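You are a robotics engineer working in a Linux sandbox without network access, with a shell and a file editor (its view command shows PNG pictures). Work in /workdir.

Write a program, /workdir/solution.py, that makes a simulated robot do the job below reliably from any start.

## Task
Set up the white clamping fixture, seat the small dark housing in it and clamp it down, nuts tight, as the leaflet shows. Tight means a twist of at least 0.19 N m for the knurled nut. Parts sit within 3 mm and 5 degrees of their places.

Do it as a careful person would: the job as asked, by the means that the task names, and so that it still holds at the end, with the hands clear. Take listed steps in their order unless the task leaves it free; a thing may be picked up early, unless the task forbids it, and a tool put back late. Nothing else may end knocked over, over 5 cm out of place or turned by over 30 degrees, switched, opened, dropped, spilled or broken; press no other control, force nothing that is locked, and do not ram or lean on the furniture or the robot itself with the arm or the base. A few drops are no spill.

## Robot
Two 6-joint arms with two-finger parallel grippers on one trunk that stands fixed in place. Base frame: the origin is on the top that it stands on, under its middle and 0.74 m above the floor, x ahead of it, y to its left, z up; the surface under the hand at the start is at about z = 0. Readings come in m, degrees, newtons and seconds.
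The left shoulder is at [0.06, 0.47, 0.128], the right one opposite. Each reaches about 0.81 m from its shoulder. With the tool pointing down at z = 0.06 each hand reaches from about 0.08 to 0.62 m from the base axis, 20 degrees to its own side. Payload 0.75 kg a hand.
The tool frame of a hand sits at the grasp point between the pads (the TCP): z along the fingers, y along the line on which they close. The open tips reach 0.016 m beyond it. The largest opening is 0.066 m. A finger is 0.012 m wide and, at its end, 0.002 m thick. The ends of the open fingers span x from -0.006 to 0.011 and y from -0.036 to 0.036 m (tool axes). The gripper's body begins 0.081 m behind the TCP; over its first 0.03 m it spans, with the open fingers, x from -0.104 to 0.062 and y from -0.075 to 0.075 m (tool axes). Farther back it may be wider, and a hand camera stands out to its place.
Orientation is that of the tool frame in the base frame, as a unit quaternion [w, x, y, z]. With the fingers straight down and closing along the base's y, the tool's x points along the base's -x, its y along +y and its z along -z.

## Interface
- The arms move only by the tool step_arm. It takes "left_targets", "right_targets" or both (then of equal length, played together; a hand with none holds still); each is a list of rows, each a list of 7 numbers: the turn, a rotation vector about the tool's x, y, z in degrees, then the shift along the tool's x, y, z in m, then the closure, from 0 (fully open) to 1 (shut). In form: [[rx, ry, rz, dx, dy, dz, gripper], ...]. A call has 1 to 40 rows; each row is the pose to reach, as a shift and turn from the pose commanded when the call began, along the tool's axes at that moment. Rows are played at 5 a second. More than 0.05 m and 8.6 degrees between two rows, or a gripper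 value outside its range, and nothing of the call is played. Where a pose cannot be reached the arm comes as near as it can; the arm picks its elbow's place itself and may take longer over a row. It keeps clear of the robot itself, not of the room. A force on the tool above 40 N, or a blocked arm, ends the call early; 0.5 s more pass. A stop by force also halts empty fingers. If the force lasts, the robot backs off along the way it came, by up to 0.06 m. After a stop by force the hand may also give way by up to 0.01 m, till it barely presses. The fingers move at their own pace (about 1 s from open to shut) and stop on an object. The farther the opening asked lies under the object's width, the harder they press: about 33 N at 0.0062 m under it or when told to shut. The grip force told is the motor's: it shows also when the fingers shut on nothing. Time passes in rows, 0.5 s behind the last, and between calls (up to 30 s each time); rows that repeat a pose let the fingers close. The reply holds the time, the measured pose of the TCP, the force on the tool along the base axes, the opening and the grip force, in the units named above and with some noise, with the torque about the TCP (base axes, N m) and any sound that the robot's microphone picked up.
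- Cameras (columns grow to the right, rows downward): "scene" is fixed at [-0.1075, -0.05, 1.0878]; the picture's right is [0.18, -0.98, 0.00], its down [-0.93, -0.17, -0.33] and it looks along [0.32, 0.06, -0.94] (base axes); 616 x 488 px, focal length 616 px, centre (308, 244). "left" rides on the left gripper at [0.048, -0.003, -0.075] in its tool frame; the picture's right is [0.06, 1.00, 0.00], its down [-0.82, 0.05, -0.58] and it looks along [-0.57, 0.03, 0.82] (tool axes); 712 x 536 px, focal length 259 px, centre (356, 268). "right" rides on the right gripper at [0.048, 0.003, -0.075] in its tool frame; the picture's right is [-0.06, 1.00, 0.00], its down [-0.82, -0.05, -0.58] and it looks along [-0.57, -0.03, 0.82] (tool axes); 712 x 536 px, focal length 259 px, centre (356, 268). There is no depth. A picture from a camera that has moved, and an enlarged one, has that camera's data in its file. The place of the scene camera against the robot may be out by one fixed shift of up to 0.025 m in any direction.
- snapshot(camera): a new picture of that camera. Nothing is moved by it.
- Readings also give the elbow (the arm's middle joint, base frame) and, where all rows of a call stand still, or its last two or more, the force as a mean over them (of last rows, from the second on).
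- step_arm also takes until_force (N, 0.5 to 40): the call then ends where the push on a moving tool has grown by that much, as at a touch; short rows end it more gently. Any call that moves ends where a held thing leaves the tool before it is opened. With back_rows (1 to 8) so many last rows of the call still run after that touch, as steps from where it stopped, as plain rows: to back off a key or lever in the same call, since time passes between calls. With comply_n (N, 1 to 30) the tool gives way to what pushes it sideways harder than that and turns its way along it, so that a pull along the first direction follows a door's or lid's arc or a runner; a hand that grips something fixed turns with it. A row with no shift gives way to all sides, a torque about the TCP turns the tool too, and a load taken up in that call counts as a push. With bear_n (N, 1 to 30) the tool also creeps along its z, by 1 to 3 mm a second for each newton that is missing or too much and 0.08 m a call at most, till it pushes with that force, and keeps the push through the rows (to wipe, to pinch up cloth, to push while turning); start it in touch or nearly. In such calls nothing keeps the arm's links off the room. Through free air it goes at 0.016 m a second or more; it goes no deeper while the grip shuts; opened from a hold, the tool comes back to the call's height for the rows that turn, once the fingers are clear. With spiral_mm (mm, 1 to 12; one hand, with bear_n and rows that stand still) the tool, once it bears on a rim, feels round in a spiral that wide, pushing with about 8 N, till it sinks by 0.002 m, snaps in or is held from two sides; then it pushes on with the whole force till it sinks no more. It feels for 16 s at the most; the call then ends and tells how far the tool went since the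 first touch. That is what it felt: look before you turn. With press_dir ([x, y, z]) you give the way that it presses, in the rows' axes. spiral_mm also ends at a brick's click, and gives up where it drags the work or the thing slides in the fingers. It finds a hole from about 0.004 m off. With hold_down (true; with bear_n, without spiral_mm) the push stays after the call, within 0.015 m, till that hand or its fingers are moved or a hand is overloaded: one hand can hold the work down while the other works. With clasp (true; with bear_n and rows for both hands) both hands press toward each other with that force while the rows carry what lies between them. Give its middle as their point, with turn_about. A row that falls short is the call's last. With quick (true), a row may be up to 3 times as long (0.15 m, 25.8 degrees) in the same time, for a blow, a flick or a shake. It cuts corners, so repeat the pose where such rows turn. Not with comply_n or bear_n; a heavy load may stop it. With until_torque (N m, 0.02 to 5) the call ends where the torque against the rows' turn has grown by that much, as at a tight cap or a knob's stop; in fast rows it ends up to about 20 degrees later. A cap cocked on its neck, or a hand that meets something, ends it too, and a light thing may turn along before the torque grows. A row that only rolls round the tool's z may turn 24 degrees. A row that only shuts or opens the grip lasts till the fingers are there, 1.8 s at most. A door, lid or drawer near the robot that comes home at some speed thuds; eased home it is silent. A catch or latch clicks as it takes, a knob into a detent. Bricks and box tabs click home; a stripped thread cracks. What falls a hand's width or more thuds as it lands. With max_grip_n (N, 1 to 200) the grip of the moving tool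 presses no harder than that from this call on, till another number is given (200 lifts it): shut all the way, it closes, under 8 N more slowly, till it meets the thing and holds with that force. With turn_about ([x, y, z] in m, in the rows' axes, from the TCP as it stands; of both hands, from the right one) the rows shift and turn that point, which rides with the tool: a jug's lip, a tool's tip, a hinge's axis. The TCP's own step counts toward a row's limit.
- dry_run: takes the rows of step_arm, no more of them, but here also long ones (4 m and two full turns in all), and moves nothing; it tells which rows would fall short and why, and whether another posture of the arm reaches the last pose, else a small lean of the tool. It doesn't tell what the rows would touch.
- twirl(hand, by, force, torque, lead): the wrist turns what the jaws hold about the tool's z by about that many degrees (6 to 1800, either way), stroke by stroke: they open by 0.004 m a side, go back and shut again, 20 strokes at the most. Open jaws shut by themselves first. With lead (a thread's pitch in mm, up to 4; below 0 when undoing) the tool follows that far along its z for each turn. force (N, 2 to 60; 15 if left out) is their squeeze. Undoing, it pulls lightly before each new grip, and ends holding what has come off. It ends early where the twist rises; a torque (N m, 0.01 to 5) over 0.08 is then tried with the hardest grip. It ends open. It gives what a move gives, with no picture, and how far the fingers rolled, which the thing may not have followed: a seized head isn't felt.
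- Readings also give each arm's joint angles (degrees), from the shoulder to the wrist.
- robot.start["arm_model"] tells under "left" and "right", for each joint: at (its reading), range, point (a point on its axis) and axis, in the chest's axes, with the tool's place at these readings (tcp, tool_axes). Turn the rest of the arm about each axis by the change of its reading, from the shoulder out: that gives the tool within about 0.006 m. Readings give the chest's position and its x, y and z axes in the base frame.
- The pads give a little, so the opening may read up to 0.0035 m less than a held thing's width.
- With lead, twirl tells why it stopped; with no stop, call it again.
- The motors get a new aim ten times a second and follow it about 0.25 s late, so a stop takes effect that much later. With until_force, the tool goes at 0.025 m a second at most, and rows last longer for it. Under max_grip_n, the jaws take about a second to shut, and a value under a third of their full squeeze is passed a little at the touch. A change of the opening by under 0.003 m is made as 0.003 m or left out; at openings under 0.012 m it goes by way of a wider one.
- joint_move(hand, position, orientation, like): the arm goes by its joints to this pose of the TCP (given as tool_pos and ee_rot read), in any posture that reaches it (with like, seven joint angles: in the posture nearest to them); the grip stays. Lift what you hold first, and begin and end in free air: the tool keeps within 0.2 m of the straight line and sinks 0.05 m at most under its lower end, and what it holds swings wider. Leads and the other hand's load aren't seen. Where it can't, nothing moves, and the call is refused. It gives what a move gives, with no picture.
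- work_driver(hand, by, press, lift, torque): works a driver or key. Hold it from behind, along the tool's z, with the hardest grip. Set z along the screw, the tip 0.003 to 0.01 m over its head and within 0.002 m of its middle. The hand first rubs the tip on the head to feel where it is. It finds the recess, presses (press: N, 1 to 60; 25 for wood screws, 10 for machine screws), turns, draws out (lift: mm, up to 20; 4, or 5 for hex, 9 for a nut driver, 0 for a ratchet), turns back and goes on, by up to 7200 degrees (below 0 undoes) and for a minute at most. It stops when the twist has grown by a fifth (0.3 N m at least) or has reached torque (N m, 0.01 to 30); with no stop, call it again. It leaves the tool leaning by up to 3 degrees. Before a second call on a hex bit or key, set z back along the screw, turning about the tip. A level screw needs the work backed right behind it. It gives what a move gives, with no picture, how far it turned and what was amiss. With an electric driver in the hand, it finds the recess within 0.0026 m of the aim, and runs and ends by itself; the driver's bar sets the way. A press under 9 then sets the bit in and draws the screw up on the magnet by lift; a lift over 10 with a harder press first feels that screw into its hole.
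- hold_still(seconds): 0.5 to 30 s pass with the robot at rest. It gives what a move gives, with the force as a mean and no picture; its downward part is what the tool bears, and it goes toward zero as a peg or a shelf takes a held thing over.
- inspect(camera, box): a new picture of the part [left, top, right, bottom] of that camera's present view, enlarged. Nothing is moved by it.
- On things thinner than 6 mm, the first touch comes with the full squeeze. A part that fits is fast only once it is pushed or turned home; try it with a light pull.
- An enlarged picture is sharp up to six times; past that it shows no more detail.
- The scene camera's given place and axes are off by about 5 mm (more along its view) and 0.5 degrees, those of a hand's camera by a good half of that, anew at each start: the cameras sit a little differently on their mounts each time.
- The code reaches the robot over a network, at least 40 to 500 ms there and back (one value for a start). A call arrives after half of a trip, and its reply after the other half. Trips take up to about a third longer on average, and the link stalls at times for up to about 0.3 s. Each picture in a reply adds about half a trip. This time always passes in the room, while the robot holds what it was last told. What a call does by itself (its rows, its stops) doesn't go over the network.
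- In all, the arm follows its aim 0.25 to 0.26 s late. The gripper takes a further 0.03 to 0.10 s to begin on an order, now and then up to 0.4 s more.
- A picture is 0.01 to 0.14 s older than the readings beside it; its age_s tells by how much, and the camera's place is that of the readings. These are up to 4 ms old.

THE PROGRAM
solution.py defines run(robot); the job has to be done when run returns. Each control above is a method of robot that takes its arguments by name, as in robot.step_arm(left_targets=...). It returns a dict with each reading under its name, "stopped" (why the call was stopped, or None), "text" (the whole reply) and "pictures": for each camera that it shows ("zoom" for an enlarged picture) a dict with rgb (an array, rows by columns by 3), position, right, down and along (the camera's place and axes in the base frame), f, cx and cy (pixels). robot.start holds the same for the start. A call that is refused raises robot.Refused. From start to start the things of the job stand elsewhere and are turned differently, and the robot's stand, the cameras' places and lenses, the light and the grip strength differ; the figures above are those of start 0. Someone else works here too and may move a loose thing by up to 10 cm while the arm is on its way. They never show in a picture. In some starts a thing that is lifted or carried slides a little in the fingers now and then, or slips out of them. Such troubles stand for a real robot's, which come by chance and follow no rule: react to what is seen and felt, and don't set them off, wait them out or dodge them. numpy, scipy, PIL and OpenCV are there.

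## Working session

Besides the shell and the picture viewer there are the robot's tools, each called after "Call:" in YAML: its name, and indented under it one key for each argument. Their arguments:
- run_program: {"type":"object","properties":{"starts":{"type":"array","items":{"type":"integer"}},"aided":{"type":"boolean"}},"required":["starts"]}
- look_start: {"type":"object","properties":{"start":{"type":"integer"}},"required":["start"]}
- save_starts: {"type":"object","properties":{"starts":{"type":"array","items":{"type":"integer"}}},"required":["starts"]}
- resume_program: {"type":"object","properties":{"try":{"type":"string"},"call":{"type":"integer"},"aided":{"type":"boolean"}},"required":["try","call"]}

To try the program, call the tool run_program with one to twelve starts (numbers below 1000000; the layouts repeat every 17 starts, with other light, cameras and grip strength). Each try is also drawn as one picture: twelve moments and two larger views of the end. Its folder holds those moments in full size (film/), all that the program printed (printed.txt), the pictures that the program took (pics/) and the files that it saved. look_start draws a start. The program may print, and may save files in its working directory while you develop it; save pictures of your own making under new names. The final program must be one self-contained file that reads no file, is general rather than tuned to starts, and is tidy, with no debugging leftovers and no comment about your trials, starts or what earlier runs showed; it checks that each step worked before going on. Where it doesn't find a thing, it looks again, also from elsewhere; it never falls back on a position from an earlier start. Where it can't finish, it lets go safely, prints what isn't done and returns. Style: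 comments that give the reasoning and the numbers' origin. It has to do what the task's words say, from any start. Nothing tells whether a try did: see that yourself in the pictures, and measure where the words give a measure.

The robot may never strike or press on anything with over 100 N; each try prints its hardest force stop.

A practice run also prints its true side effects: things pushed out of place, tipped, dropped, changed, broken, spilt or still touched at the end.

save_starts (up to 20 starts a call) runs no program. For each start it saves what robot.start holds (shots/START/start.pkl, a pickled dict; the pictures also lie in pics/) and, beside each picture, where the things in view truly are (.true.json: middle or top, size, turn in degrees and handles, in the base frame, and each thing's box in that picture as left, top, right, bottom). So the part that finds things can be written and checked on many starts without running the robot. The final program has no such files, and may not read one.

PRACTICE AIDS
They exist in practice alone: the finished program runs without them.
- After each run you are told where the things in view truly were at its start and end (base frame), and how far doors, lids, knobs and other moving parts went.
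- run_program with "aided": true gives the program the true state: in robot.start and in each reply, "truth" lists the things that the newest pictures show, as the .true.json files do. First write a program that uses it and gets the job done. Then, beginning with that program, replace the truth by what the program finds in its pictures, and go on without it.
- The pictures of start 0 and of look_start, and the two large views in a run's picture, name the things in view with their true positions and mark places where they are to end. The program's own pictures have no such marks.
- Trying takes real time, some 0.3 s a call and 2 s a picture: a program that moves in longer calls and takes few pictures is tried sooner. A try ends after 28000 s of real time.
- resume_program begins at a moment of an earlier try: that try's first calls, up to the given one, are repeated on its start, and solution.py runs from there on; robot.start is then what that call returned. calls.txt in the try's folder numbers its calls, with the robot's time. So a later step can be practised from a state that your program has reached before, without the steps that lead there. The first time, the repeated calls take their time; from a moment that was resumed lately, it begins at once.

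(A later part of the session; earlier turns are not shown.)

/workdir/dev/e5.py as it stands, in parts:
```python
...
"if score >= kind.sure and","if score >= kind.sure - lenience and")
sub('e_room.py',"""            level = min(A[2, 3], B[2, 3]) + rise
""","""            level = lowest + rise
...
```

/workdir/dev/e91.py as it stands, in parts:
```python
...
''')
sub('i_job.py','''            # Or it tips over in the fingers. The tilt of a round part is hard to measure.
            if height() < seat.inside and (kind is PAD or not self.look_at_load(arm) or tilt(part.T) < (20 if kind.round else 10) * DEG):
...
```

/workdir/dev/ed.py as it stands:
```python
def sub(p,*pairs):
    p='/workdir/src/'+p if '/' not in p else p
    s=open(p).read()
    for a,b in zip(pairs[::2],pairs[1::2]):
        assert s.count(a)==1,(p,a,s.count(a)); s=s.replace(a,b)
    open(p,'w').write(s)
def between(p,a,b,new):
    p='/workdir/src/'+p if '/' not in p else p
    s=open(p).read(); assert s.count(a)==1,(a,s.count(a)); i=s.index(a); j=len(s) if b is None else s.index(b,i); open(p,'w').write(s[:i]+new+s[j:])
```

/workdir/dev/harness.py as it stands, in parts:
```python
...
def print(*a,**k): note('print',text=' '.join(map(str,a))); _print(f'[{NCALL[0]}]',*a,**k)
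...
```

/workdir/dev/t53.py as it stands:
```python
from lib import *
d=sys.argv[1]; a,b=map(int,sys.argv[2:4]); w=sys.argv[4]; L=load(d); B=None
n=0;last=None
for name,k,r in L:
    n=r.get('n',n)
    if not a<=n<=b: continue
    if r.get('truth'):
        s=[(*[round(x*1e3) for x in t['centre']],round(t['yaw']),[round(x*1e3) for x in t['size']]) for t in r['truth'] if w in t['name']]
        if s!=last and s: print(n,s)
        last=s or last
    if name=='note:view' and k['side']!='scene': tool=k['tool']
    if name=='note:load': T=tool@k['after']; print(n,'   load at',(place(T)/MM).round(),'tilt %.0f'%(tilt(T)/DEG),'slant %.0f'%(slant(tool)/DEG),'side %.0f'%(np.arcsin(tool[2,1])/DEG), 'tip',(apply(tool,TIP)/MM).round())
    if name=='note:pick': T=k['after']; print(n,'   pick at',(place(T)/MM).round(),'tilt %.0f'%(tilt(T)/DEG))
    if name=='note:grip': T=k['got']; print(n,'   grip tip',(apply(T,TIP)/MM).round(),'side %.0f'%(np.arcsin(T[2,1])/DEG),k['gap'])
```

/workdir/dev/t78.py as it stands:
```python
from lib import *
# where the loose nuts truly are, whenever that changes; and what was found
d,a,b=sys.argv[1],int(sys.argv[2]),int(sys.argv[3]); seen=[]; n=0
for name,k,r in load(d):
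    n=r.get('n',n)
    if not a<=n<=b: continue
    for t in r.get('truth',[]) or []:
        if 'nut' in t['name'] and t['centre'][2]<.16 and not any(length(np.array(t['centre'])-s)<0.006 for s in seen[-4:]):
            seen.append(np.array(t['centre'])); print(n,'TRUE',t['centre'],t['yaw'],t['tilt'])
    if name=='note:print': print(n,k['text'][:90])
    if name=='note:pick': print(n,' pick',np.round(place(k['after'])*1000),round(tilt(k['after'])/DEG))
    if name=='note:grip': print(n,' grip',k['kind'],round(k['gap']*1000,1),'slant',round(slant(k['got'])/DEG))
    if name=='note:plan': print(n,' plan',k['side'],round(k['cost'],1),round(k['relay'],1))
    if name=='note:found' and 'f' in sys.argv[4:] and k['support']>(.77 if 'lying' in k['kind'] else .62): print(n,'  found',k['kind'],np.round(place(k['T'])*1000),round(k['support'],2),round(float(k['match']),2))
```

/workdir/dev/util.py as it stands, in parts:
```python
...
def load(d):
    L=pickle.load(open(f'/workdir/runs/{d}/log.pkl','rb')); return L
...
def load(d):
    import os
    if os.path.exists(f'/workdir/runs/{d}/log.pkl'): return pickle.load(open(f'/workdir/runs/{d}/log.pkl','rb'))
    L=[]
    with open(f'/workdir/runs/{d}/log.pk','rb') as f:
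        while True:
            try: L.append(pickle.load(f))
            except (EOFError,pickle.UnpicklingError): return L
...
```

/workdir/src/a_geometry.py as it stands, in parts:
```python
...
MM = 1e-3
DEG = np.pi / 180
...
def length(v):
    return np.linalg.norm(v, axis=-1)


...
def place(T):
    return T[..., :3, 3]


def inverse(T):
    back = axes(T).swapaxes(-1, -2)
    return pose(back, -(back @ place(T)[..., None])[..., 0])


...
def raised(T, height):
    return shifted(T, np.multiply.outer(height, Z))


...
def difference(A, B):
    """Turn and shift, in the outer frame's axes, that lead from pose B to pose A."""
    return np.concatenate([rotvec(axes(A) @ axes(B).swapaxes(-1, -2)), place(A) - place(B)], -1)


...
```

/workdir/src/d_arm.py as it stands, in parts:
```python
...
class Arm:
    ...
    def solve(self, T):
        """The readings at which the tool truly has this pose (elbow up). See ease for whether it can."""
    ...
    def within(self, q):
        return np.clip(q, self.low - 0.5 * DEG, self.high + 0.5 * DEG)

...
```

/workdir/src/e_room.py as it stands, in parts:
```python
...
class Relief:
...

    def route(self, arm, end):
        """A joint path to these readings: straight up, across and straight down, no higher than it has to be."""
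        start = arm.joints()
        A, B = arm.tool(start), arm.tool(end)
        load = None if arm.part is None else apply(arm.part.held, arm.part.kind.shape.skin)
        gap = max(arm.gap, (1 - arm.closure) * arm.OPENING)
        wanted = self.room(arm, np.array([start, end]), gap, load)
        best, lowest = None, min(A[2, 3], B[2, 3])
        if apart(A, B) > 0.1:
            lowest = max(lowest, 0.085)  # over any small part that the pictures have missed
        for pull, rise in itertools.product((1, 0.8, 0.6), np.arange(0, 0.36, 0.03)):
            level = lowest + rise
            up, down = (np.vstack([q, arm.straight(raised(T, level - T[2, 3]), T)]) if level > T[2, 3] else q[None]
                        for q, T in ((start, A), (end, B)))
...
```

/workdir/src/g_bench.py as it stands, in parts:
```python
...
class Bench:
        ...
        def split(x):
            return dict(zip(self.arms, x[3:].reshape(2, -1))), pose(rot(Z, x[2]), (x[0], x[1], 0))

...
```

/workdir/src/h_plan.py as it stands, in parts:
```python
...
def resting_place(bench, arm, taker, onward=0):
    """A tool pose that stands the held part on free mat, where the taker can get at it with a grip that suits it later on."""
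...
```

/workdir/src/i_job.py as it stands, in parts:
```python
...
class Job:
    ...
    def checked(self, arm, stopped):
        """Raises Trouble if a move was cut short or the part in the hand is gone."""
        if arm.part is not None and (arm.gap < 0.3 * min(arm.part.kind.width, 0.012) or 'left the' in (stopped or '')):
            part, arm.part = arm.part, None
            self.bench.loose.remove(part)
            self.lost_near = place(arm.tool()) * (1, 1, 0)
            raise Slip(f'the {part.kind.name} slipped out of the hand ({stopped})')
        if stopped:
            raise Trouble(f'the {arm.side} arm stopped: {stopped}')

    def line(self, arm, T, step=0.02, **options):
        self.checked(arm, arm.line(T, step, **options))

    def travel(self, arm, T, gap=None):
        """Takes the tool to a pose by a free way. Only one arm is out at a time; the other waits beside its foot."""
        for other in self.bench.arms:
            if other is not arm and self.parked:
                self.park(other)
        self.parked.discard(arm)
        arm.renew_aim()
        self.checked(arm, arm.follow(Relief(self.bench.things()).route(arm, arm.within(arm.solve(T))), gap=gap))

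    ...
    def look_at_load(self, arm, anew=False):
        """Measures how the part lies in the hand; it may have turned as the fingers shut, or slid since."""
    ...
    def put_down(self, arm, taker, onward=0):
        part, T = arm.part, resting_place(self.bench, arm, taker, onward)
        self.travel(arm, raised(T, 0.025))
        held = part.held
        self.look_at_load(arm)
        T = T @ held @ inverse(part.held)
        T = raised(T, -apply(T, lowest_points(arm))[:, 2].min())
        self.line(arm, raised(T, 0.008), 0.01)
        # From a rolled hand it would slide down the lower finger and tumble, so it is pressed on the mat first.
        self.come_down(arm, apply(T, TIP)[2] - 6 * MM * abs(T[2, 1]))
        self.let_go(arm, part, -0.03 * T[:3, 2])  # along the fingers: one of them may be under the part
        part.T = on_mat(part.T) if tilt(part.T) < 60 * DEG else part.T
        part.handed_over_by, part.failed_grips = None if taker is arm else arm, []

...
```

Call:
run_program:
  starts: [1028,1029,1030,1031,1032,1033]
  aided: true

```text
start 1028: the program ran to its end; ended at 622 s after 280 calls; force stops 0; side effects: none; picture: runs/035_start1028/film.png
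truly, at the start (base frame, m): locating cup middle [0.478, -0.053, 0.015], turned -18.0 degrees; nose pad middle [0.45, 0.095, 0.024], turned -90.0 degrees; small axle housing middle [0.359, -0.322, 0.068], turned 0.0 degrees; brass packing piece middle [0.227, 0.014, 0.003], turned -83.0 degrees; vee saddle middle [0.389, 0.166, 0.012], turned 81.0 degrees; clamp bar middle [0.22, -0.309, 0.006], turned -168.0 degrees; brass packing piece middle [0.35, 0.002, 0.007], turned -95.0 degrees; vee saddle middle [0.289, 0.35, 0.012], turned 179.0 degrees; clamp bar middle [0.136, -0.168, 0.006], turned 141.0 degrees; thick washer middle [0.259, -0.143, 0.003], turned -168.0 degrees; thick washer middle [0.275, 0.083, 0.003], turned -81.0 degrees; thick washer middle [0.503, -0.146, 0.003], turned -97.0 degrees; thick washer middle [0.29, 0.235, 0.003], turned 41.0 degrees; knurled nut middle [0.267, 0.17, 0.01], turned 127.0 degrees; knurled nut middle [0.481, -0.233, 0.01], turned -43.0 degrees; knurled nut middle [0.208, -0.122, 0.01], turned 149.0 degrees
truly, at the end (base frame, m): locating cup middle [0.478, -0.053, 0.015], turned -18.0 degrees; nose pad middle [0.45, 0.095, 0.024], turned -90.0 degrees; small axle housing middle [0.359, -0.322, 0.068], turned 0.0 degrees; brass packing piece middle [0.227, 0.014, 0.003], turned -83.0 degrees; vee saddle middle [0.389, 0.166, 0.012], turned 81.0 degrees; clamp bar middle [0.22, -0.309, 0.006], turned -168.0 degrees; brass packing piece middle [0.35, 0.002, 0.007], turned -95.0 degrees; vee saddle middle [0.289, 0.35, 0.012], turned 179.0 degrees; clamp bar middle [0.136, -0.168, 0.006], turned 141.0 degrees; thick washer middle [0.259, -0.143, 0.003], turned -168.0 degrees; thick washer middle [0.245, 0.064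, 0.003], turned -48.0 degrees; thick washer middle [0.503, -0.146, 0.003], turned -97.0 degrees; thick washer middle [0.29, 0.235, 0.003], turned 41.0 degrees; knurled nut middle [0.341, -0.239, 0.178], turned -54.0 degrees; knurled nut middle [0.341, -0.083, 0.178], turned -23.0 degrees; knurled nut middle [0.399, -0.239, 0.178], turned -115.0 degrees
[54] DROP knurled nut [ 0.303 -0.083  0.219]
[54] Trying again: the knurled nut slipped out of the hand (the held thing left the tool).
[102] DROP knurled nut [ 0.342 -0.084  0.238]
[102] Trying again: the knurled nut slipped out of the hand (the held thing left the tool).
[151] DROP knurled nut [0.269 0.021 0.125]
[151] Trying again: the knurled nut slipped out of the hand (the held thing left the tool).
[233] DROP knurled nut [0.25  0.066 0.031]
[233] Trying again: the knurled nut slipped out of the hand (the held thing left the tool).

start 1029: the program ran to its end; ended at 404 s after 201 calls; force stops 0; side effects: none; picture: runs/035_start1029/film.png
truly, at the start (base frame, m): locating cup middle [0.17, 0.121, 0.015], turned -166.0 degrees; nose pad middle [0.45, 0.095, 0.024], turned -90.0 degrees; small axle housing middle [0.359, -0.322, 0.068], turned 0.0 degrees; brass packing piece middle [0.316, 0.035, 0.01], turned -84.0 degrees; vee saddle middle [0.458, -0.2, 0.012], turned -12.0 degrees; clamp bar middle [0.233, -0.218, 0.006], turned -22.0 degrees; brass packing piece middle [0.296, 0.082, 0.008], turned -88.0 degrees; vee saddle middle [0.304, -0.017, 0.012], turned -71.0 degrees; clamp bar middle [0.194, -0.113, 0.006], turned -103.0 degrees; thick washer middle [0.265, -0.083, 0.003], turned 110.0 degrees; thick washer middle [0.054, 0.168, 0.003], turned 121.0 degrees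; thick washer middle [0.252, 0.174, 0.003], turned -110.0 degrees; thick washer middle [0.314, 0.134, 0.003], turned 58.0 degrees; knurled nut middle [0.116, -0.103, 0.01], turned -35.0 degrees; knurled nut middle [0.099, -0.344, 0.01], turned 139.0 degrees; knurled nut middle [0.283, -0.411, 0.01], turned -121.0 degrees
truly, at the end (base frame, m): locating cup middle [0.17, 0.121, 0.015], turned -166.0 degrees; nose pad middle [0.45, 0.095, 0.024], turned -90.0 degrees; small axle housing middle [0.359, -0.322, 0.068], turned 0.0 degrees; brass packing piece middle [0.316, 0.035, 0.01], turned -84.0 degrees; vee saddle middle [0.458, -0.2, 0.012], turned -12.0 degrees; clamp bar middle [0.233, -0.218, 0.006], turned -22.0 degrees; brass packing piece middle [0.296, 0.082, 0.008], turned -88.0 degrees; vee saddle middle [0.304, -0.017, 0.012], turned -71.0 degrees; clamp bar middle [0.194, -0.113, 0.006], turned -103.0 degrees; thick washer middle [0.265, -0.083, 0.003], turned 110.0 degrees; thick washer middle [0.054, 0.168, 0.003], turned 121.0 degrees; thick washer middle [0.252, 0.174, 0.003], turned -110.0 degrees; thick washer middle [0.314, 0.134, 0.003], turned 58.0 degrees; knurled nut middle [0.341, -0.239, 0.178], turned -43.0 degrees; knurled nut middle [0.399, -0.239, 0.178], turned 99.0 degrees; knurled nut middle [0.341, -0.083, 0.178], turned -76.0 degrees
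[105] DROP knurled nut [ 0.146 -0.294  0.028]
[105] Trying again: the knurled nut slipped out of the hand (the held thing left the tool).
[150] DROP knurled nut [ 0.153 -0.172  0.093]
[150] Trying again: the knurled nut slipped out of the hand (the held thing left the tool).

start 1030: the program ran to its end; ended at 650 s after 301 calls; force stops 2, the hardest at 49 N; side effects: none; picture: runs/035_start1030/film.png
truly, at the start (base frame, m): locating cup middle [0.063, -0.165, 0.015], turned -72.0 degrees; nose pad middle [0.45, -0.005, 0.024], turned -90.0 degrees; small axle housing middle [0.359, -0.422, 0.068], turned 0.0 degrees; brass packing piece middle [0.248, -0.055, 0.003], turned -72.0 degrees; vee saddle middle [0.209, -0.159, 0.012], turned -2.0 degrees; clamp bar middle [0.226, -0.527, 0.006], turned -135.0 degrees; brass packing piece middle [0.298, 0.012, 0.003], turned -82.0 degrees; vee saddle middle [0.468, -0.16, 0.012], turned 12.0 degrees; clamp bar middle [0.474, -0.309, 0.006], turned 49.0 degrees; thick washer middle [0.379, 0.067, 0.003], turned 87.0 degrees; thick washer middle [0.218, 0.046, 0.003], turned -20.0 degrees; thick washer middle [0.334, 0.098, 0.003], turned 127.0 degrees; thick washer middle [0.164, -0.282, 0.003], turned 20.0 degrees; knurled nut middle [0.139, 0.055, 0.01], turned 52.0 degrees; knurled nut middle [0.162, -0.107, 0.01], turned 11.0 degrees; knurled nut middle [0.243, -0.242, 0.01], turned -51.0 degrees
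truly, at the end (base frame, m): locating cup middle [0.063, -0.165, 0.015], turned -72.0 degrees; nose pad middle [0.45, -0.005, 0.024], turned -90.0 degrees; small axle housing middle [0.357, -0.425, 0.068], turned 14.0 degrees; brass packing piece middle [0.248, -0.055, 0.003], turned -72.0 degrees; vee saddle middle [0.209, -0.158, 0.012], turned -2.0 degrees; clamp bar middle [0.226, -0.527, 0.006], turned -135.0 degrees; brass packing piece middle [0.298, 0.012, 0.003], turned -82.0 degrees; vee saddle middle [0.468, -0.16, 0.012], turned 12.0 degrees; clamp bar middle [0.474, -0.309, 0.006], turned 49.0 degrees; thick washer middle [0.379, 0.067, 0.003], turned 87.0 degrees; thick washer middle [0.218, 0.046, 0.003], turned -20.0 degrees; thick washer middle [0.334, 0.098, 0.003], turned 127.0 degrees; thick washer middle [0.164, -0.282, 0.003], turned 20.0 degrees; knurled nut middle [0.399, -0.339, 0.178], turned 50.0 degrees; knurled nut middle [0.341, -0.339, 0.178], turned 20.0 degrees; knurled nut middle [0.399, -0.183, 0.178], turned -68.0 degrees
[53] DROP knurled nut [ 0.271 -0.229  0.214]
[53] Trying again: the knurled nut slipped out of the hand (the held thing left the tool).
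[105] DROP knurled nut [ 0.309 -0.183  0.211]
[105] Trying again: the knurled nut slipped out of the hand (the held thing left the tool).
[118] Trying again: the right arm stopped: stopped in row 11 (right hand): the force on the tool passed its limit at 42 N (the readings are from after the stop); the commanded pose is now the measured one.
[161] DROP knurled nut [ 0.395 -0.347  0.213]
[161] Trying again: the knurled nut slipped out of the hand (the held thing left the tool).
[230] DROP knurled nut [ 0.21  -0.244  0.033]
[230] Trying again: the knurled nut slipped out of the hand (the held thing left the tool).
[270] Trying again: the right arm stopped: stopped in row 7 (right hand): the force on the tool passed its limit at 49 N (the readings are from after the stop); the commanded pose is now the measured one.

start 1031: the program ran to its end; ended at 546 s after 292 calls; force stops 0; side effects: none; picture: runs/035_start1031/film.png
truly, at the start (base frame, m): locating cup middle [0.33, 0.33, 0.015], turned 72.0 degrees; nose pad middle [0.45, 0.195, 0.024], turned -90.0 degrees; small axle housing middle [0.409, -0.304, 0.06], turned 8.0 degrees; brass packing piece middle [0.278, 0.119, 0.003], turned -99.0 degrees; vee saddle middle [0.14, 0.037, 0.012], turned 68.0 degrees; clamp bar middle [0.271, -0.344, 0.006], turned -157.0 degrees; brass packing piece middle [0.312, 0.2, 0.007], turned -61.0 degrees; vee saddle middle [0.021, 0.116, 0.012], turned 120.0 degrees; clamp bar middle [0.177, -0.14, 0.006], turned -95.0 degrees; thick washer middle [0.069, 0.048, 0.003], turned 52.0 degrees; thick washer middle [0.067, 0.266, 0.003], turned -17.0 degrees; thick washer middle [0.144, 0.087, 0.003], turned -72.0 degrees; thick washer middle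 [0.196, -0.085, 0.003], turned 146.0 degrees; knurled nut middle [0.236, -0.229, 0.01], turned 149.0 degrees; knurled nut middle [0.163, -0.295, 0.01], turned 171.0 degrees; knurled nut middle [0.248, 0.053, 0.01], turned 178.0 degrees
truly, at the end (base frame, m): locating cup middle [0.33, 0.33, 0.015], turned 72.0 degrees; nose pad middle [0.45, 0.195, 0.024], turned -90.0 degrees; small axle housing middle [0.409, -0.304, 0.06], turned 8.0 degrees; brass packing piece middle [0.278, 0.119, 0.003], turned -99.0 degrees; vee saddle middle [0.14, 0.037, 0.012], turned 68.0 degrees; clamp bar middle [0.271, -0.344, 0.006], turned -157.0 degrees; brass packing piece middle [0.312, 0.2, 0.007], turned -61.0 degrees; vee saddle middle [0.021, 0.116, 0.012], turned 120.0 degrees; clamp bar middle [0.177, -0.14, 0.006], turned -95.0 degrees; thick washer middle [0.069, 0.048, 0.003], turned 52.0 degrees; thick washer middle [0.067, 0.266, 0.003], turned -17.0 degrees; thick washer middle [0.144, 0.087, 0.003], turned -72.0 degrees; thick washer middle [0.196, -0.085, 0.003], turned 146.0 degrees; knurled nut middle [0.341, -0.139, 0.178], turned 62.0 degrees; knurled nut middle [0.341, 0.017, 0.178], turned -124.0 degrees; knurled nut middle [0.399, 0.017, 0.178], turned -175.0 degrees
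[73] Trying again: the knurled nut slipped out of the hand (stopped in row 3 (right hand): the held thing left the tool; the commanded pose is now the measured one).
[99] DROP knurled nut [ 0.229 -0.234  0.133]
[99] Trying again: the knurled nut slipped out of the hand (the held thing left the tool).
[167] DROP knurled nut [ 0.175 -0.199  0.202]
[167] Trying again: the knurled nut slipped out of the hand (the held thing left the tool).
[217] DROP knurled nut [ 0.189 -0.224  0.051]
[217] Trying again: the knurled nut slipped out of the hand (the held thing left the tool).
[232] Trying again: the knurled nut is not where it was seen.

start 1032: the program ran to its end; ended at 645 s after 317 calls; force stops 0; side effects: none; picture: runs/035_start1032/film.png
truly, at the start (base frame, m): locating cup middle [0.455, 0.301, 0.015], turned -94.0 degrees; nose pad middle [0.45, 0.195, 0.024], turned -90.0 degrees; small axle housing middle [0.359, -0.222, 0.068], turned 0.0 degrees; brass packing piece middle [0.297, 0.111, 0.003], turned -109.0 degrees; vee saddle middle [0.172, 0.032, 0.012], turned 23.0 degrees; clamp bar middle [0.157, -0.161, 0.006], turned 30.0 degrees; brass packing piece middle [0.277, 0.18, 0.003], turned -63.0 degrees; vee saddle middle [0.292, 0.291, 0.012], turned 119.0 degrees; clamp bar middle [0.116, -0.258, 0.006], turned 135.0 degrees; thick washer middle [0.212, 0.205, 0.003], turned 91.0 degrees; thick washer middle [0.113, 0.009, 0.003], turned 128.0 degrees; thick washer middle [0.15, 0.31, 0.003], turned 157.0 degrees; thick washer middle [0.414, 0.37, 0.003], turned 51.0 degrees; knurled nut middle [0.04, 0.203, 0.01], turned -78.0 degrees; knurled nut middle [0.238, -0.153, 0.01], turned -140.0 degrees; knurled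 nut middle [0.267, -0.033, 0.01], turned 12.0 degrees
truly, at the end (base frame, m): locating cup middle [0.455, 0.301, 0.015], turned -94.0 degrees; nose pad middle [0.45, 0.195, 0.024], turned -90.0 degrees; small axle housing middle [0.359, -0.222, 0.068], turned 0.0 degrees; brass packing piece middle [0.297, 0.111, 0.003], turned -109.0 degrees; vee saddle middle [0.172, 0.032, 0.012], turned 23.0 degrees; clamp bar middle [0.157, -0.161, 0.006], turned 30.0 degrees; brass packing piece middle [0.274, 0.186, 0.003], turned -71.0 degrees; vee saddle middle [0.292, 0.291, 0.012], turned 119.0 degrees; clamp bar middle [0.116, -0.258, 0.006], turned 135.0 degrees; thick washer middle [0.211, 0.104, 0.003], turned 89.0 degrees; thick washer middle [0.113, 0.009, 0.003], turned 128.0 degrees; thick washer middle [0.15, 0.31, 0.003], turned 157.0 degrees; thick washer middle [0.414, 0.37, 0.003], turned 51.0 degrees; knurled nut middle [0.341, -0.139, 0.178], turned -154.0 degrees; knurled nut middle [0.341, 0.017, 0.178], turned -137.0 degrees; knurled nut middle [0.399, -0.139, 0.178], turned -156.0 degrees
[56] DROP knurled nut [ 0.296 -0.024  0.234]
[56] Trying again: the knurled nut slipped out of the hand (the held thing left the tool).
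[107] DROP knurled nut [ 0.299 -0.051  0.213]
[107] Trying again: the knurled nut slipped out of the hand (the held thing left the tool).
[158] DROP knurled nut [0.211 0.08  0.088]
[158] Trying again: the knurled nut slipped out of the hand (the held thing left the tool).
[225] DROP knurled nut [0.202 0.172 0.083]
[225] Trying again: the knurled nut slipped out of the hand (the held thing left the tool).
[240] Trying again: the knurled nut is not where it was seen.
[242] Trying again: no way to bring a knurled nut to its place.

start 1033: the program ran to its end; ended at 697 s after 357 calls; force stops 0; side effects: none; picture: runs/035_start1033/film.png
truly, at the start (base frame, m): locating cup middle [0.153, 0.169, 0.015], turned -116.0 degrees; nose pad middle [0.45, 0.295, 0.024], turned -90.0 degrees; small axle housing middle [0.367, -0.203, 0.06], turned 11.0 degrees; brass packing piece middle [0.353, 0.22, 0.011], turned -76.0 degrees; vee saddle middle [0.207, 0.432, 0.012], turned -80.0 degrees; clamp bar middle [0.193, -0.164, 0.006], turned 122.0 degrees; brass packing piece middle [0.294, 0.32, 0.003], turned -108.0 degrees; vee saddle middle [0.332, 0.405, 0.012], turned 58.0 degrees; clamp bar middle [0.221, 0.027, 0.006], turned -147.0 degrees; thick washer middle [0.238, 0.161, 0.003], turned -63.0 degrees; thick washer middle [0.067, 0.215, 0.003], turned -99.0 degrees; thick washer middle [0.07, 0.318, 0.003], turned -143.0 degrees; thick washer middle [0.235, 0.113, 0.003], turned 142.0 degrees; knurled nut middle [0.395, 0.322, 0.01], turned -87.0 degrees; knurled nut middle [0.142, 0.077, 0.01], turned -81.0 degrees; knurled nut middle [0.479, 0.098, 0.01], turned -132.0 degrees
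truly, at the end (base frame, m): locating cup middle [0.149, 0.174, 0.015], turned -126.0 degrees; nose pad middle [0.45, 0.295, 0.024], turned -90.0 degrees; small axle housing middle [0.367, -0.203, 0.06], turned 11.0 degrees; brass packing piece middle [0.354, 0.219, 0.011], turned -74.0 degrees; vee saddle middle [0.207, 0.432, 0.012], turned -80.0 degrees; clamp bar middle [0.193, -0.164, 0.006], turned 122.0 degrees; brass packing piece middle [0.294, 0.32, 0.003], turned -108.0 degrees; vee saddle middle [0.332, 0.405, 0.012], turned 58.0 degrees; clamp bar middle [0.221, 0.027, 0.006], turned -147.0 degrees; thick washer middle [0.238, 0.161, 0.003], turned -63.0 degrees; thick washer middle [0.067, 0.215, 0.003], turned -99.0 degrees; thick washer middle [0.07, 0.318, 0.003], turned -143.0 degrees; thick washer middle [0.235, 0.113, 0.003], turned 142.0 degrees; knurled nut middle [0.341, -0.039, 0.178], turned -173.0 degrees; knurled nut middle [0.399, -0.039, 0.178], turned 117.0 degrees; knurled nut middle [0.399, 0.117, 0.178], turned -134.0 degrees
[54] DROP knurled nut [0.401 0.319 0.207]
[54] Trying again: the knurled nut slipped out of the hand (the held thing left the tool).
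[76] Trying again: the knurled nut slipped out of the hand (stopped in row 6 (left hand): the held thing left the tool; the commanded pose is now the measured one).
[128] DROP knurled nut [0.283 0.093 0.199]
[128] Trying again: the knurled nut slipped out of the hand (the held thing left the tool).
[199] DROP knurled nut [0.251 0.236 0.172]
[199] Trying again: the knurled nut slipped out of the hand (the held thing left the tool).
[263] Trying again: the knurled nut slipped out of the hand (stopped in row 7 (left hand): the held thing left the tool; the commanded pose is now the measured one).
[288] DROP knurled nut [0.22  0.294 0.101]
[288] Trying again: the knurled nut slipped out of the hand (the held thing left the tool).
```

```bash
cd /workdir/dev; python show.py 035_start1030 105 125 pick grip load plan print | cut -c1-200; python show.py 035_start1030 230 275 pick grip load plan print | cut -c1-200; python t78.py 035_start1030 105 125;  python t78.py 035_start1030 230 275; python t53.py 035_start1032 0 320 washer | grep -v '  ' | cut -c1-200 | head; python - <<'EOF'
from lib import *
for name,k,r in load('035_start1030'):
    if r.get('n') in (117,118,269,270) and name=='step_arm': print(r['n'],len(k['right_targets']),r['right_tool_pos'],r['right_joint angles'],r['right_contact_force'],r['right_elbow'],r['right_finger_gap'])
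EOF
```

```text
105 print DROP knurled nut [ 0.309 -0.183  0.211]
105 print Trying again: the knurled nut slipped out of the hand (the held thing left the tool).
118 print Trying again: the right arm stopped: stopped in row 11 (right hand): the force on the tool passed its limit at 42 N (the readings are from after the stop); the commanded pose is now the meas
123 pick knurled nut moved (1.0,0.1,-0.1)(-0.2,-1.4,3.9) at (255,-185,4) slant 3
230 print DROP knurled nut [ 0.21  -0.244  0.033]
230 print Trying again: the knurled nut slipped out of the hand (the held thing left the tool).
244 pick knurled nut moved (-179.5,7.0,0.4)(0.1,-2.5,18.8) at (207,-213,19) slant 0
246 pick knurled nut moved (4.2,-0.2,8.0)(-0.3,4.3,8.1) at (207,-209,27) slant 44
250 grip nut on its head off (-0.8,0.4,0.0)(0.1,-0.1,0.1) gap 23.2 F 24.1 [0.2, -0.5, -0.5]
253 load knurled nut change (9.8,14.9,1.0)(-1.4,1.5,-3.2) sup 0.99 gap 23.2
253 plan knurled nut right cost inf relay 2.6 slant 144
255 load knurled nut change (2.0,0.6,1.2)(0.1,0.4,-0.2) sup 0.94 gap 23.2
261 pick knurled nut moved (7.3,0.0,8.7)(-1.3,12.1,-2.8) at (208,-236,15) slant 43
264 grip nut on its side off (-0.8,0.0,-0.2)(0.8,0.8,0.1) gap 23.2 F 23.6 [0.0, -0.7, -0.2]
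267 load knurled nut change (2.8,2.5,3.6)(2.0,0.5,-3.0) sup 0.87 gap 23.2
267 plan knurled nut right cost 51.9 relay 2.6 slant 48
269 load knurled nut change (-2.0,28.2,0.4)(2.4,-0.0,-1.3) sup 0.87 gap 23.2
270 print Trying again: the right arm stopped: stopped in row 7 (right hand): the force on the tool passed its limit at 49 N (the readings are from after the stop); the commanded pose is now the measu
274 load knurled nut change (-1.6,-0.7,-0.0)(-0.0,-0.1,0.1) sup 0.80 gap 23.2
105 TRUE [0.139, 0.055, 0.01] 52.0 0
105 TRUE [0.162, -0.107, 0.01] 11.0 0
105 DROP knurled nut [ 0.309 -0.183  0.211]
105 Trying again: the knurled nut slipped out of the hand (the held thing left the tool).
118 Trying again: the right arm stopped: stopped in row 11 (right hand): the force on the tool
123  pick [ 255. -185.    4.] 1
230 TRUE [0.211, -0.207, 0.013] 26.0 161
230 DROP knurled nut [ 0.21  -0.244  0.033]
230 Trying again: the knurled nut slipped out of the hand (the held thing left the tool).
244  pick [ 207. -213.   19.] 180
246  pick [ 207. -209.   27.] 175
250  grip nut on its head 23.2 slant 45
251 TRUE [0.211, -0.206, 0.027] 25.0 161
252 TRUE [0.211, -0.205, 0.041] 25.0 161
253  plan right inf 2.6
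254 TRUE [0.211, -0.232, 0.031] -2.0 69
256 TRUE [0.212, -0.23, 0.016] 0.0 68
258 TRUE [0.211, -0.224, 0.012] 9.0 90
261  pick [ 208. -236.   15.] 90
264  grip nut on its side 23.2 slant 45
265 TRUE [0.212, -0.223, 0.027] 9.0 90
266 TRUE [0.212, -0.223, 0.043] 9.0 90
267  plan right 51.9 2.6
268 TRUE [0.16, -0.224, 0.029] 13.0 2
270 Trying again: the right arm stopped: stopped in row 7 (right hand): the force on the tool 
271 TRUE [0.156, -0.228, 0.059] 14.0 30
273 TRUE [0.156, -0.226, 0.035] 57.0 7
275 TRUE [0.156, -0.226, 0.019] 56.0 6
0 [(212, 205, 3, 91, [22, 22, 5]), (113, 9, 3, 128, [22, 22, 5]), (150, 310, 3, 157, [22, 22, 5]), (414, 370, 3, 51, [22, 22, 5])]
220 [(209, 202, 3, 90, [22, 22, 5]), (113, 9, 3, 128, [22, 22, 5]), (150, 310, 3, 157, [22, 22, 5]), (414, 370, 3, 51, [22, 22, 5])]
280 [(211, 104, 3, 89, [22, 22, 5]), (113, 9, 3, 128, [22, 22, 5]), (150, 310, 3, 157, [22, 22, 5]), (414, 370, 3, 51, [22, 22, 5])]
118 18 [0.3348, -0.3103, 0.1876] [30.4, -8.9, 0.0, 107.9, -0.4, 78.4, 20.3] [-1.1, 0.0, 4.9] [0.0713, -0.4637, 0.434] 0.0393
270 9 [0.1752, -0.2386, 0.033] [17.1, 21.5, 0.0, 148.5, 75.4, 75.7, -167.5] [-1.4, -1.6, 4.4] [0.218, -0.4219, 0.3852] 0.0232
```

View /workdir/runs/035_start1030/film.png

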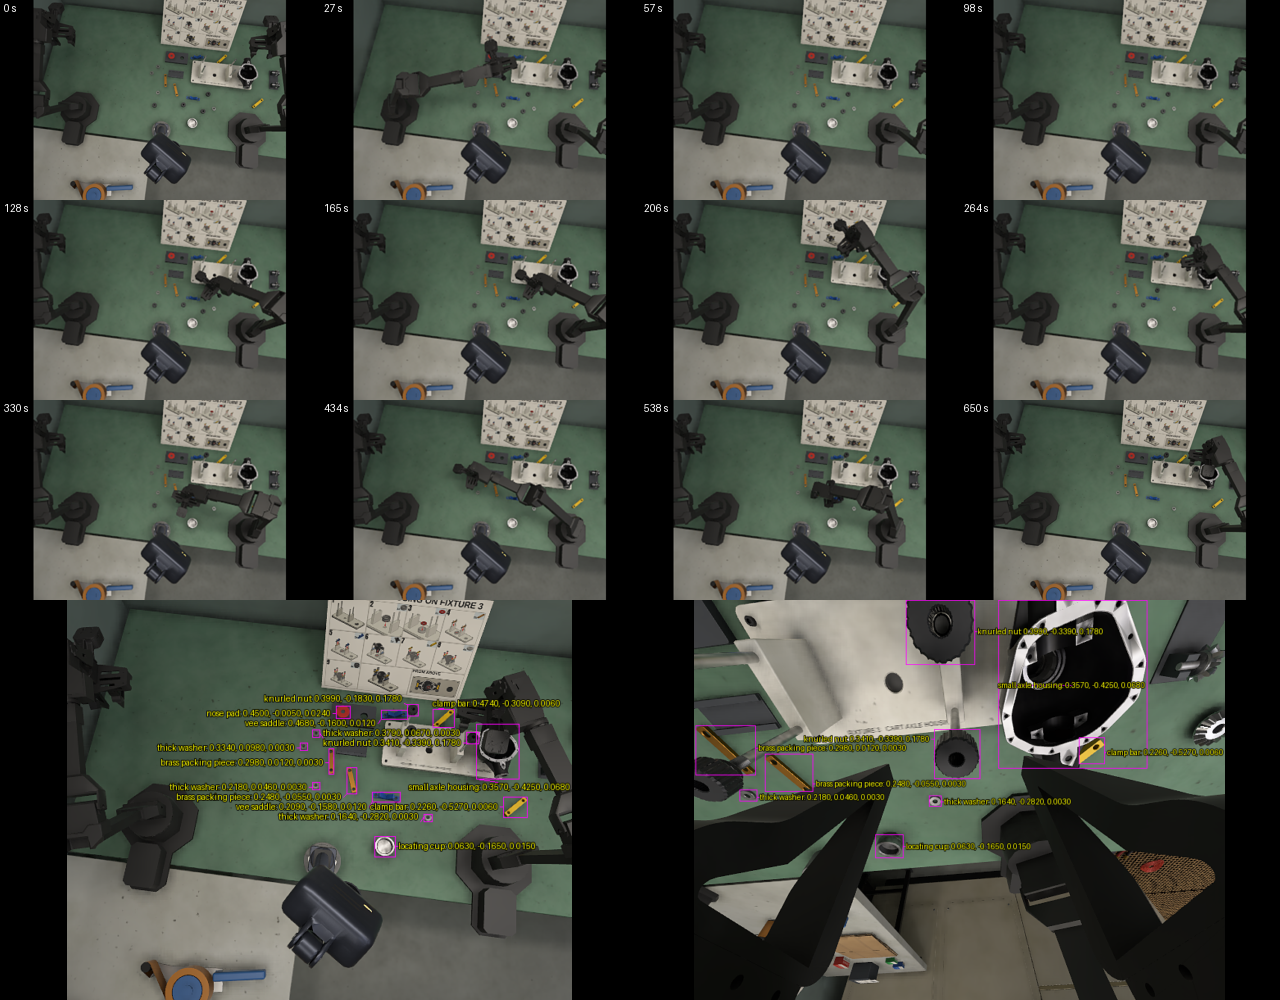

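```bash
cd /workdir/dev; python t53.py 035_start1030 0 300 housing | grep -v '   ' | cut -c1-200 | head; python - <<'EOF'
from lib import *
n=0
for name,k,r in load('035_start1030'):
    n=r.get('n',n)
    if 104<=n<=123:
        if name in('step_arm','joint_move'): print(n,name,len(k.get('right_targets',[])),r['right_tool_pos'],r['right_joint angles'],r['right_finger_gap'], (r['stopped'] or '')[:30])
        if name=='note:found' and k['support']>.6: print(n,'found',k['kind'],(place(k['T'])/MM).round(),round(k['support'],2),round(float(k['match']),2),k['closely'])
        if name=='note:view': print(n,'view',k['side'])
        if n==118 and name=='step_arm': print(r['text']); print(np.array(k['right_targets']).round(3))
EOF
ls ../runs/035_start1030 | grep state
```

```text
0 [(359, -422, 68, 0, [168, 102, 120])]
270 [(357, -425, 68, 14, [168, 102, 120])]
104 step_arm 10 [0.3071, -0.1726, 0.2117] [47.8, 2.7, 0.0, 90.1, 4.8, 83.6, 75.1] 0.0294 
105 step_arm 1 [0.3077, -0.1718, 0.2119] [47.8, 2.9, 0.0, 89.9, 4.8, 83.5, 75.1] 0.0 
106 step_arm 1 [0.3088, -0.1719, 0.2119] [47.7, 2.9, 0.0, 89.9, 4.9, 83.3, 75.0] 0.012 
107 step_arm 6 [0.3086, -0.1718, 0.2483] [47.7, 2.3, 0.0, 83.7, 4.9, 89.1, 75.1] 0.012 
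108 joint_move 0 [0.3084, -0.172, 0.2454] [47.7, 2.7, 0.0, 83.7, 4.9, 89.4, 75.0] 0.012 
109 step_arm 15 [0.2894, -0.5118, 0.2795] [-12.6, -24.7, 0.0, 104.5, 2.7, 97.6, 1.4] 0.012 
110 view scene
110 found lying nut [ 254. -183.   -0.] 1.07 0.92 False
110 found knurled nut [ 255. -183.    0.] 0.98 0.77 False
111 view scene
111 found lying nut [138.  50.   0.] 1.1 0.87 False
111 found lying nut [ 255. -183.   -0.] 1.05 0.87 False
111 found lying nut [ 160. -111.   -0.] 1.08 0.86 False
111 found lying nut [329. -78.   0.] 0.62 0.79 False
111 found knurled nut [ 255. -184.    0.] 0.96 0.81 False
111 found knurled nut [138.  51.   0.] 0.88 0.8 False
111 found knurled nut [ 160. -111.    0.] 0.89 0.78 False
112 view scene
112 found lying nut [139.  51.  -0.] 1.13 0.84 False
112 found lying nut [ 159. -112.   -0.] 1.2 0.8 False
112 found knurled nut [138.  51.   0.] 0.88 0.81 False
112 found knurled nut [ 160. -111.    0.] 0.9 0.39 False
113 view scene
114 view scene
114 found lying nut [ 256. -184.    0.] 1.2 0.86 False
114 found knurled nut [ 255. -184.    0.] 0.88 0.8 False
115 view scene
115 found lying nut [ 255. -183.   -0.] 1.12 0.87 False
115 found knurled nut [ 255. -183.    0.] 0.95 0.78 False
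116 view scene
117 view scene
118 step_arm 18 [0.3348, -0.3103, 0.1876] [30.4, -8.9, 0.0, 107.9, -0.4, 78.4, 20.3] 0.0393 stopped in row 11 (right hand)
time: 264.4
left_tool_pos: [0.2745, 0.5294, 0.2822]
left_ee_rot: [-0.012, -0.079, 0.996, 0.027]
left_contact_force: [-0.2, 0.0, 0.1]
left_moment: [-0.02, -0.02, -0.05]
left_finger_gap: 0.066
left_grasp_force: 0.1
left_joint angles: [-12.6, -24.3, 0.0, 103.6, -3.3, 101.7, -4.2]
left_elbow: [-0.007, 0.4549, 0.426]
right_tool_pos: [0.3348, -0.3103, 0.1876]
right_ee_rot: [0.023, -0.089, 0.996, 0.006]
right_contact_force: [-1.1, 0.0, 4.9]
right_moment: [-0.21, 0.01, 0.03]
right_finger_gap: 0.0393
right_grasp_force: 0.6
right_joint angles: [30.4, -8.9, 0.0, 107.9, -0.4, 78.4, 20.3]
right_elbow: [0.0713, -0.4637, 0.434]
right joints allow a turn about the tool's z of: [150.0, -190.0]
chest position: [-0.0001, 0.0, 0.1278]
chest axes: [[1.0, 0.0001, 0.0001], [-0.0001, 1.0, -0.0001], [-0.0001, 0.0001, 1.0]]
stops so far: 1, the hardest at 42 N
stopped in row 11 (right hand): the force on the tool passed its limit at 42 N (the readings are from after the stop); the commanded pose is now the measured one
[[ -0.196   0.882  -1.792  -0.007   0.015   0.012   0.402]
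 [ -0.54    1.149  -5.499  -0.016   0.045   0.027   0.402]
 [ -0.855   1.427  -9.069  -0.021   0.075   0.042   0.402]
 [ -1.142   1.713 -12.519  -0.021   0.106   0.056   0.402]
 [ -1.402   2.004 -15.864  -0.017   0.136   0.071   0.402]
 [ -1.637   2.298 -19.119  -0.009   0.166   0.086   0.402]
 [ -1.848   2.593 -22.295   0.003   0.195   0.1     0.402]
 [ -2.036   2.887 -25.401   0.018   0.222   0.114   0.402]
 [ -2.201   3.179 -28.447   0.037   0.247   0.128   0.402]
 [ -2.345   3.467 -31.439   0.058   0.27    0.141   0.402]
 [ -2.571   3.848 -34.329   0.082   0.291   0.155   0.402]
 [ -2.669   4.129 -37.228   0.108   0.309   0.168   0.402]
 [ -2.643   4.26  -38.711   0.125   0.317   0.19    0.402]
 [ -2.531   4.223 -38.541   0.126   0.315   0.211   0.402]
 [ -2.471   4.204 -38.459   0.126   0.315   0.221   0.402]
 [ -2.439   4.194 -38.419   0.127   0.314   0.226   0.402]
 [ -2.439   4.194 -38.419   0.127   0.314   0.226   0.402]
 [ -2.875   3.711 -38.466   0.124   0.316   0.223   0.402]]
119 step_arm 1 [0.3343, -0.3073, 0.1876] [30.6, -9.0, 0.0, 107.9, 0.0, 78.1, 20.3] 0.0514 
120 step_arm 6 [0.3353, -0.3072, 0.2227] [30.6, -10.2, 0.0, 102.5, -0.1, 83.5, 20.3] 0.0514 
121 joint_move 0 [0.3353, -0.308, 0.2229] [30.6, -10.2, 0.0, 102.5, -0.2, 83.7, 20.3] 0.0514 
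122 step_arm 28 [0.2463, -0.1718, 0.0627] [58.3, 5.6, 0.0, 116.3, -0.7, 55.8, -86.6] 0.0394 
123 view right
123 found lying nut [ 253. -184.    3.] 0.89 0.87 True
123 found knurled nut [ 255. -185.    4.] 0.87 0.65 True
state_0.pz
state_146.pz
state_218.pz
state_41.pz
state_92.pz
```

```bash
cd /workdir/dev; python t78.py 035_start1032 215 317; python show.py 035_start1032 215 290 pick grip load plan again print | cut -c1-200; python t78.py 035_start1031 217 292
```

```text
215 TRUE [0.195, 0.183, 0.012] -148.0 90
216  pick [208. 171.  11.] 90
220  grip nut on its side 23.3 slant 22
221 TRUE [0.197, 0.184, 0.027] -149.0 89
222 TRUE [0.195, 0.186, 0.039] -150.0 88
223  plan left 13.2 2.6
224 TRUE [0.252, 0.211, 0.013] -4.0 93
225 DROP knurled nut [0.202 0.172 0.083]
225 Trying again: the knurled nut slipped out of the hand (the held thing left the tool).
240 Trying again: the knurled nut is not where it was seen.
242 Trying again: no way to bring a knurled nut to its place.
279  pick [260. 198.  11.] 90
281  pick [260. 199.  16.] 90
284  grip nut on its side 23.1 slant 43
285 TRUE [0.25, 0.212, 0.027] 7.0 90
286 TRUE [0.25, 0.212, 0.04] 7.0 90
287  plan left 50.7 2.6
288 TRUE [0.246, 0.054, 0.036] -129.0 1
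290 TRUE [0.243, 0.056, 0.018] -130.0 0
291 TRUE [0.244, 0.055, 0.011] -130.0 0
296  pick [246.  49.   3.] 2
301  grip knurled nut 23.1 slant 1
304  plan right 0.2 2.6
216 pick knurled nut moved (0.4,0.3,-1.1)(2.6,-1.0,-1.3) at (208,171,11) slant 23
220 grip nut on its side off (1.9,0.7,-0.2)(1.6,-0.4,0.6) gap 23.3 F 30.0 [0.2, 1.1, -0.5]
223 load knurled nut change (1.9,3.0,-0.9)(0.6,-0.1,0.2) sup 0.91 gap 23.3
223 plan knurled nut left cost 13.2 relay 2.6 slant 65
225 print DROP knurled nut [0.202 0.172 0.083]
225 print Trying again: the knurled nut slipped out of the hand (the held thing left the tool).
239 again kind=nut on its side support=0.531 moved=[ 0.039  0.012 -0.045  0.001 -0.003 -0.011]
240 print Trying again: the knurled nut is not where it was seen.
242 print Trying again: no way to bring a knurled nut to its place.
279 pick knurled nut moved (-0.1,0.2,95.2)(15.2,-8.0,-1.7) at (260,198,11) slant 44
281 pick knurled nut moved (0.1,-0.2,0.3)(0.3,0.8,4.7) at (260,199,16) slant 43
284 grip nut on its side off (1.0,1.5,-0.0)(-0.3,0.5,0.2) gap 23.1 F 30.3 [0.8, 1.5, 0.2]
287 load knurled nut change (-0.1,0.2,-0.7)(-1.7,-0.3,3.6) sup 0.92 gap 23.1
287 plan knurled nut left cost 50.7 relay 2.6 slant 47
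289 load knurled nut change (-0.9,0.2,-0.8)(-0.2,0.1,0.5) sup 0.89 gap 23.1
217 TRUE [0.223, -0.236, 0.01] -41.0 180
217 DROP knurled nut [ 0.189 -0.224  0.051]
217 Trying again: the knurled nut slipped out of the hand (the held thing left the tool).
230 TRUE [0.243, -0.185, 0.01] -50.0 180
232 Trying again: the knurled nut is not where it was seen.
236  pick [ 239. -183.   21.] 179
239  grip nut on its head 24.8 slant 44
240 TRUE [0.245, -0.183, 0.023] -50.0 180
241 TRUE [0.246, -0.181, 0.037] -50.0 180
242  plan right inf 2.6
243 TRUE [0.231, -0.214, 0.034] -8.0 96
245 TRUE [0.234, -0.211, 0.018] -12.0 98
249 TRUE [0.238, -0.211, 0.012] -3.0 90
252  pick [ 233. -220.   12.] 91
260  grip nut on its side 23.2 slant 45
261 TRUE [0.236, -0.211, 0.027] -4.0 90
262 TRUE [0.235, -0.212, 0.041] -3.0 89
263  plan right 45.0 2.6
264 TRUE [0.19, -0.225, 0.03] 83.0 1
266 TRUE [0.192, -0.224, 0.016] 84.0 1
268 TRUE [0.191, -0.223, 0.01] 84.0 2
272  pick [ 189. -222.    3.] 1
276  grip knurled nut 23.0 slant 1
277 TRUE [0.192, -0.222, 0.024] 79.0 1
278 TRUE [0.192, -0.221, 0.039] 79.0 1
279  plan right 0.1 2.6
```

```bash
cd /workdir/dev; cat > e92.py <<'EOF'
from ed import *
sub('e_room.py','''    def route(self, arm, end):
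        """A joint path to these readings: straight up, across and straight down, no higher than it has to be."""''','''    def route(self, arm, end, gap=None):
        """A joint path to these readings: straight up, across and straight down, no higher than it has to be.

        gap: what the fingers open to on the way.
        """''','''max(arm.gap, (1 - arm.closure) * arm.OPENING)''','''max(arm.gap, (1 - arm.closure) * arm.OPENING, gap or 0)''')
sub('i_job.py','''route(arm, arm.within(arm.solve(T))), gap=gap))''','''route(arm, arm.within(arm.solve(T)), gap), gap=gap))''',
'''        part, T = arm.part, resting_place(self.bench, arm, taker, onward)
        self.travel(arm, raised(T, 0.025))
        held = part.held
        self.look_at_load(arm)
        T = T @ held @ inverse(part.held)
''','''        part = arm.part
        for _ in range(3):
            T, held = resting_place(self.bench, arm, taker, onward), part.held
            self.travel(arm, raised(T, 0.025))
            self.look_at_load(arm)
            # The hand has room to make up for a little turn in the fingers; a bigger one calls for a new plan.
            if length(difference(part.held, held)[:3]) < 8 * DEG:
                T = T @ held @ inverse(part.held)
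                break
''')
EOF
python e92.py; grep -n "gap=" ../src/i_job.py | grep -v DEV | cut -c1-170; cat > t85.py <<'EOF'
from lib import *
import os
# how much the load changes at the look before a put-down
for d in sorted(os.listdir('/workdir/runs')):
    if not d[:3] in sys.argv[1:] or not os.path.exists(f'/workdir/runs/{d}/log.pk'): continue
    n=0; want=False; out=[]
    for name,k,r in load(d):
        n=r.get('n',n)
        if name=='note:plan': want=k['cost']>k['relay']+.5
        if name=='note:print': want=False
        if name=='note:load' and want: want=False; out.append((k['kind'].split()[-1],round(length(difference(k['after'],k['before'])[:3])/DEG,1)))
    print(d,out)
EOF
python t85.py 033 034 035 | sed 's/np.float64//g'
```

```text
35:    def travel(self, arm, T, gap=None):
42:        self.checked(arm, arm.follow(Relief(self.bench.things()).route(arm, arm.within(arm.solve(T)), gap), gap=gap))
211:        self.line(arm, raised(T, over), gap=kind.gap)
033_start51 [('cup', (0.8)), ('pad', (1.1)), ('piece', (3.1)), ('saddle', (0.6)), ('saddle', (0.7)), ('washer', (0.7)), ('washer', (0.4)), ('nut', (1.1)), ('nut', (3.8))]
033_start52 [('cup', (0.4)), ('pad', (0.3))]
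033_start53 [('pad', (0.4)), ('piece', (1.4)), ('saddle', (2.2)), ('saddle', (0.9)), ('washer', (0.9)), ('washer', (0.9)), ('washer', (0.2)), ('nut', (4.4)), ('nut', (3.0))]
033_start54 [('pad', (1.0)), ('piece', (0.2)), ('saddle', (0.2)), ('washer', (0.2)), ('washer', (7.4)), ('nut', (3.3)), ('nut', (3.9)), ('nut', (2.0))]
033_start55 [('pad', (4.8)), ('piece', (2.5)), ('piece', (1.8)), ('saddle', (1.8)), ('washer', (1.1)), ('washer', (11.9)), ('nut', (0.7)), ('nut', (2.8))]
033_start56 [('cup', (0.1)), ('pad', (0.5)), ('piece', (5.0)), ('saddle', (0.5)), ('saddle', (0.1)), ('washer', (1.2)), ('washer', (1.4))]
033_start57 [('pad', (5.7)), ('saddle', (0.2)), ('saddle', (1.6)), ('washer', (3.6)), ('washer', (0.2))]
033_start58 [('pad', (0.3)), ('piece', (0.8)), ('saddle', (0.3)), ('bar', (1.4)), ('washer', (0.4)), ('nut', (3.3))]
033_start59 [('pad', (7.8)), ('saddle', (0.6)), ('saddle', (0.8)), ('washer', (3.7)), ('nut', (1.4))]
033_start60 [('pad', (1.8)), ('washer', (1.8)), ('washer', (0.6)), ('nut', (0.9))]
033_start61 [('cup', (0.8)), ('nut', (4.0))]
033_start62 [('pad', (0.2)), ('piece', (0.3)), ('saddle', (0.3)), ('bar', (1.2)), ('washer', (3.8)), ('washer', (1.6)), ('washer', (0.2)), ('nut', (3.7))]
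034_start1020 [('cup', (0.9)), ('pad', (0.4)), ('piece', (1.8)), ('saddle', (0.1)), ('saddle', (0.5)), ('bar', (4.6)), ('bar', (1.2)), ('washer', (0.5)), ('washer', (0.2)), ('nut', (1.5)), ('nut', (2.9))]
034_start1021 [('cup', (0.1)), ('saddle', (0.5)), ('saddle', (0.1)), ('saddle', (0.7)), ('saddle', (0.4)), ('bar', (3.9)), ('washer', (13.0)), ('nut', (0.5)), ('nut', (1.0))]
034_start1022 [('cup', (0.0)), ('cup', (0.2)), ('piece', (6.0)), ('piece', (1.6)), ('saddle', (1.0)), ('saddle', (0.6)), ('washer', (0.6)), ('nut', (5.0)), ('nut', (3.3)), ('nut', (1.0))]
034_start1023 [('cup', (0.0)), ('cup', (0.4)), ('pad', (0.7)), ('piece', (1.1)), ('saddle', (1.5)), ('washer', (6.4)), ('washer', (6.4)), ('washer', (0.9)), ('washer', (18.6)), ('nut', (0.7)), ('nut', (0.2)), ('nut', (2.6)), ('nut', (0.2)), ('nut', (0.2)), ('nut', (4.0)), ('nut', (2.2)), ('nut', (1.1)), ('nut', (2.3)), ('nut', (1.9)), ('nut', (1.8)), ('nut', (1.4)), ('nut', (0.6)), ('nut', (2.7)), ('nut', (2.8)), ('nut', (0.9)), ('nut', (0.3)), ('nut', (1.1))]
034_start1024 [('pad', (1.1)), ('piece', (1.5)), ('saddle', (0.5)), ('bar', (1.3)), ('bar', (0.3)), ('washer', (0.7)), ('washer', (4.5)), ('nut', (0.6)), ('nut', (1.0)), ('nut', (5.1))]
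034_start1025 [('cup', (0.2)), ('pad', (7.2)), ('piece', (0.8)), ('piece', (0.7)), ('saddle', (1.4)), ('saddle', (0.1)), ('washer', (1.8)), ('washer', (0.6)), ('nut', (2.0))]
034_start1026 [('pad', (4.7))]
034_start1027 [('pad', (0.5)), ('piece', (1.9)), ('saddle', (0.2)), ('bar', (1.1)), ('bar', (0.8)), ('bar', (1.1)), ('bar', (0.5)), ('washer', (7.7)), ('nut', (2.0)), ('nut', (7.2))]
035_start1028 [('nut', (0.9)), ('nut', (13.8)), ('nut', (7.8))]
035_start1029 [('nut', (7.2)), ('nut', (1.9))]
035_start1030 [('nut', (14.8)), ('nut', (2.2)), ('nut', (2.4)), ('nut', (28.3))]
035_start1031 [('nut', (0.6)), ('nut', (3.0)), ('nut', (0.4))]
035_start1032 [('nut', (1.2)), ('nut', (1.3))]
035_start1033 [('nut', (5.5)), ('nut', (0.4)), ('nut', (1.4)), ('nut', (1.8))]
```

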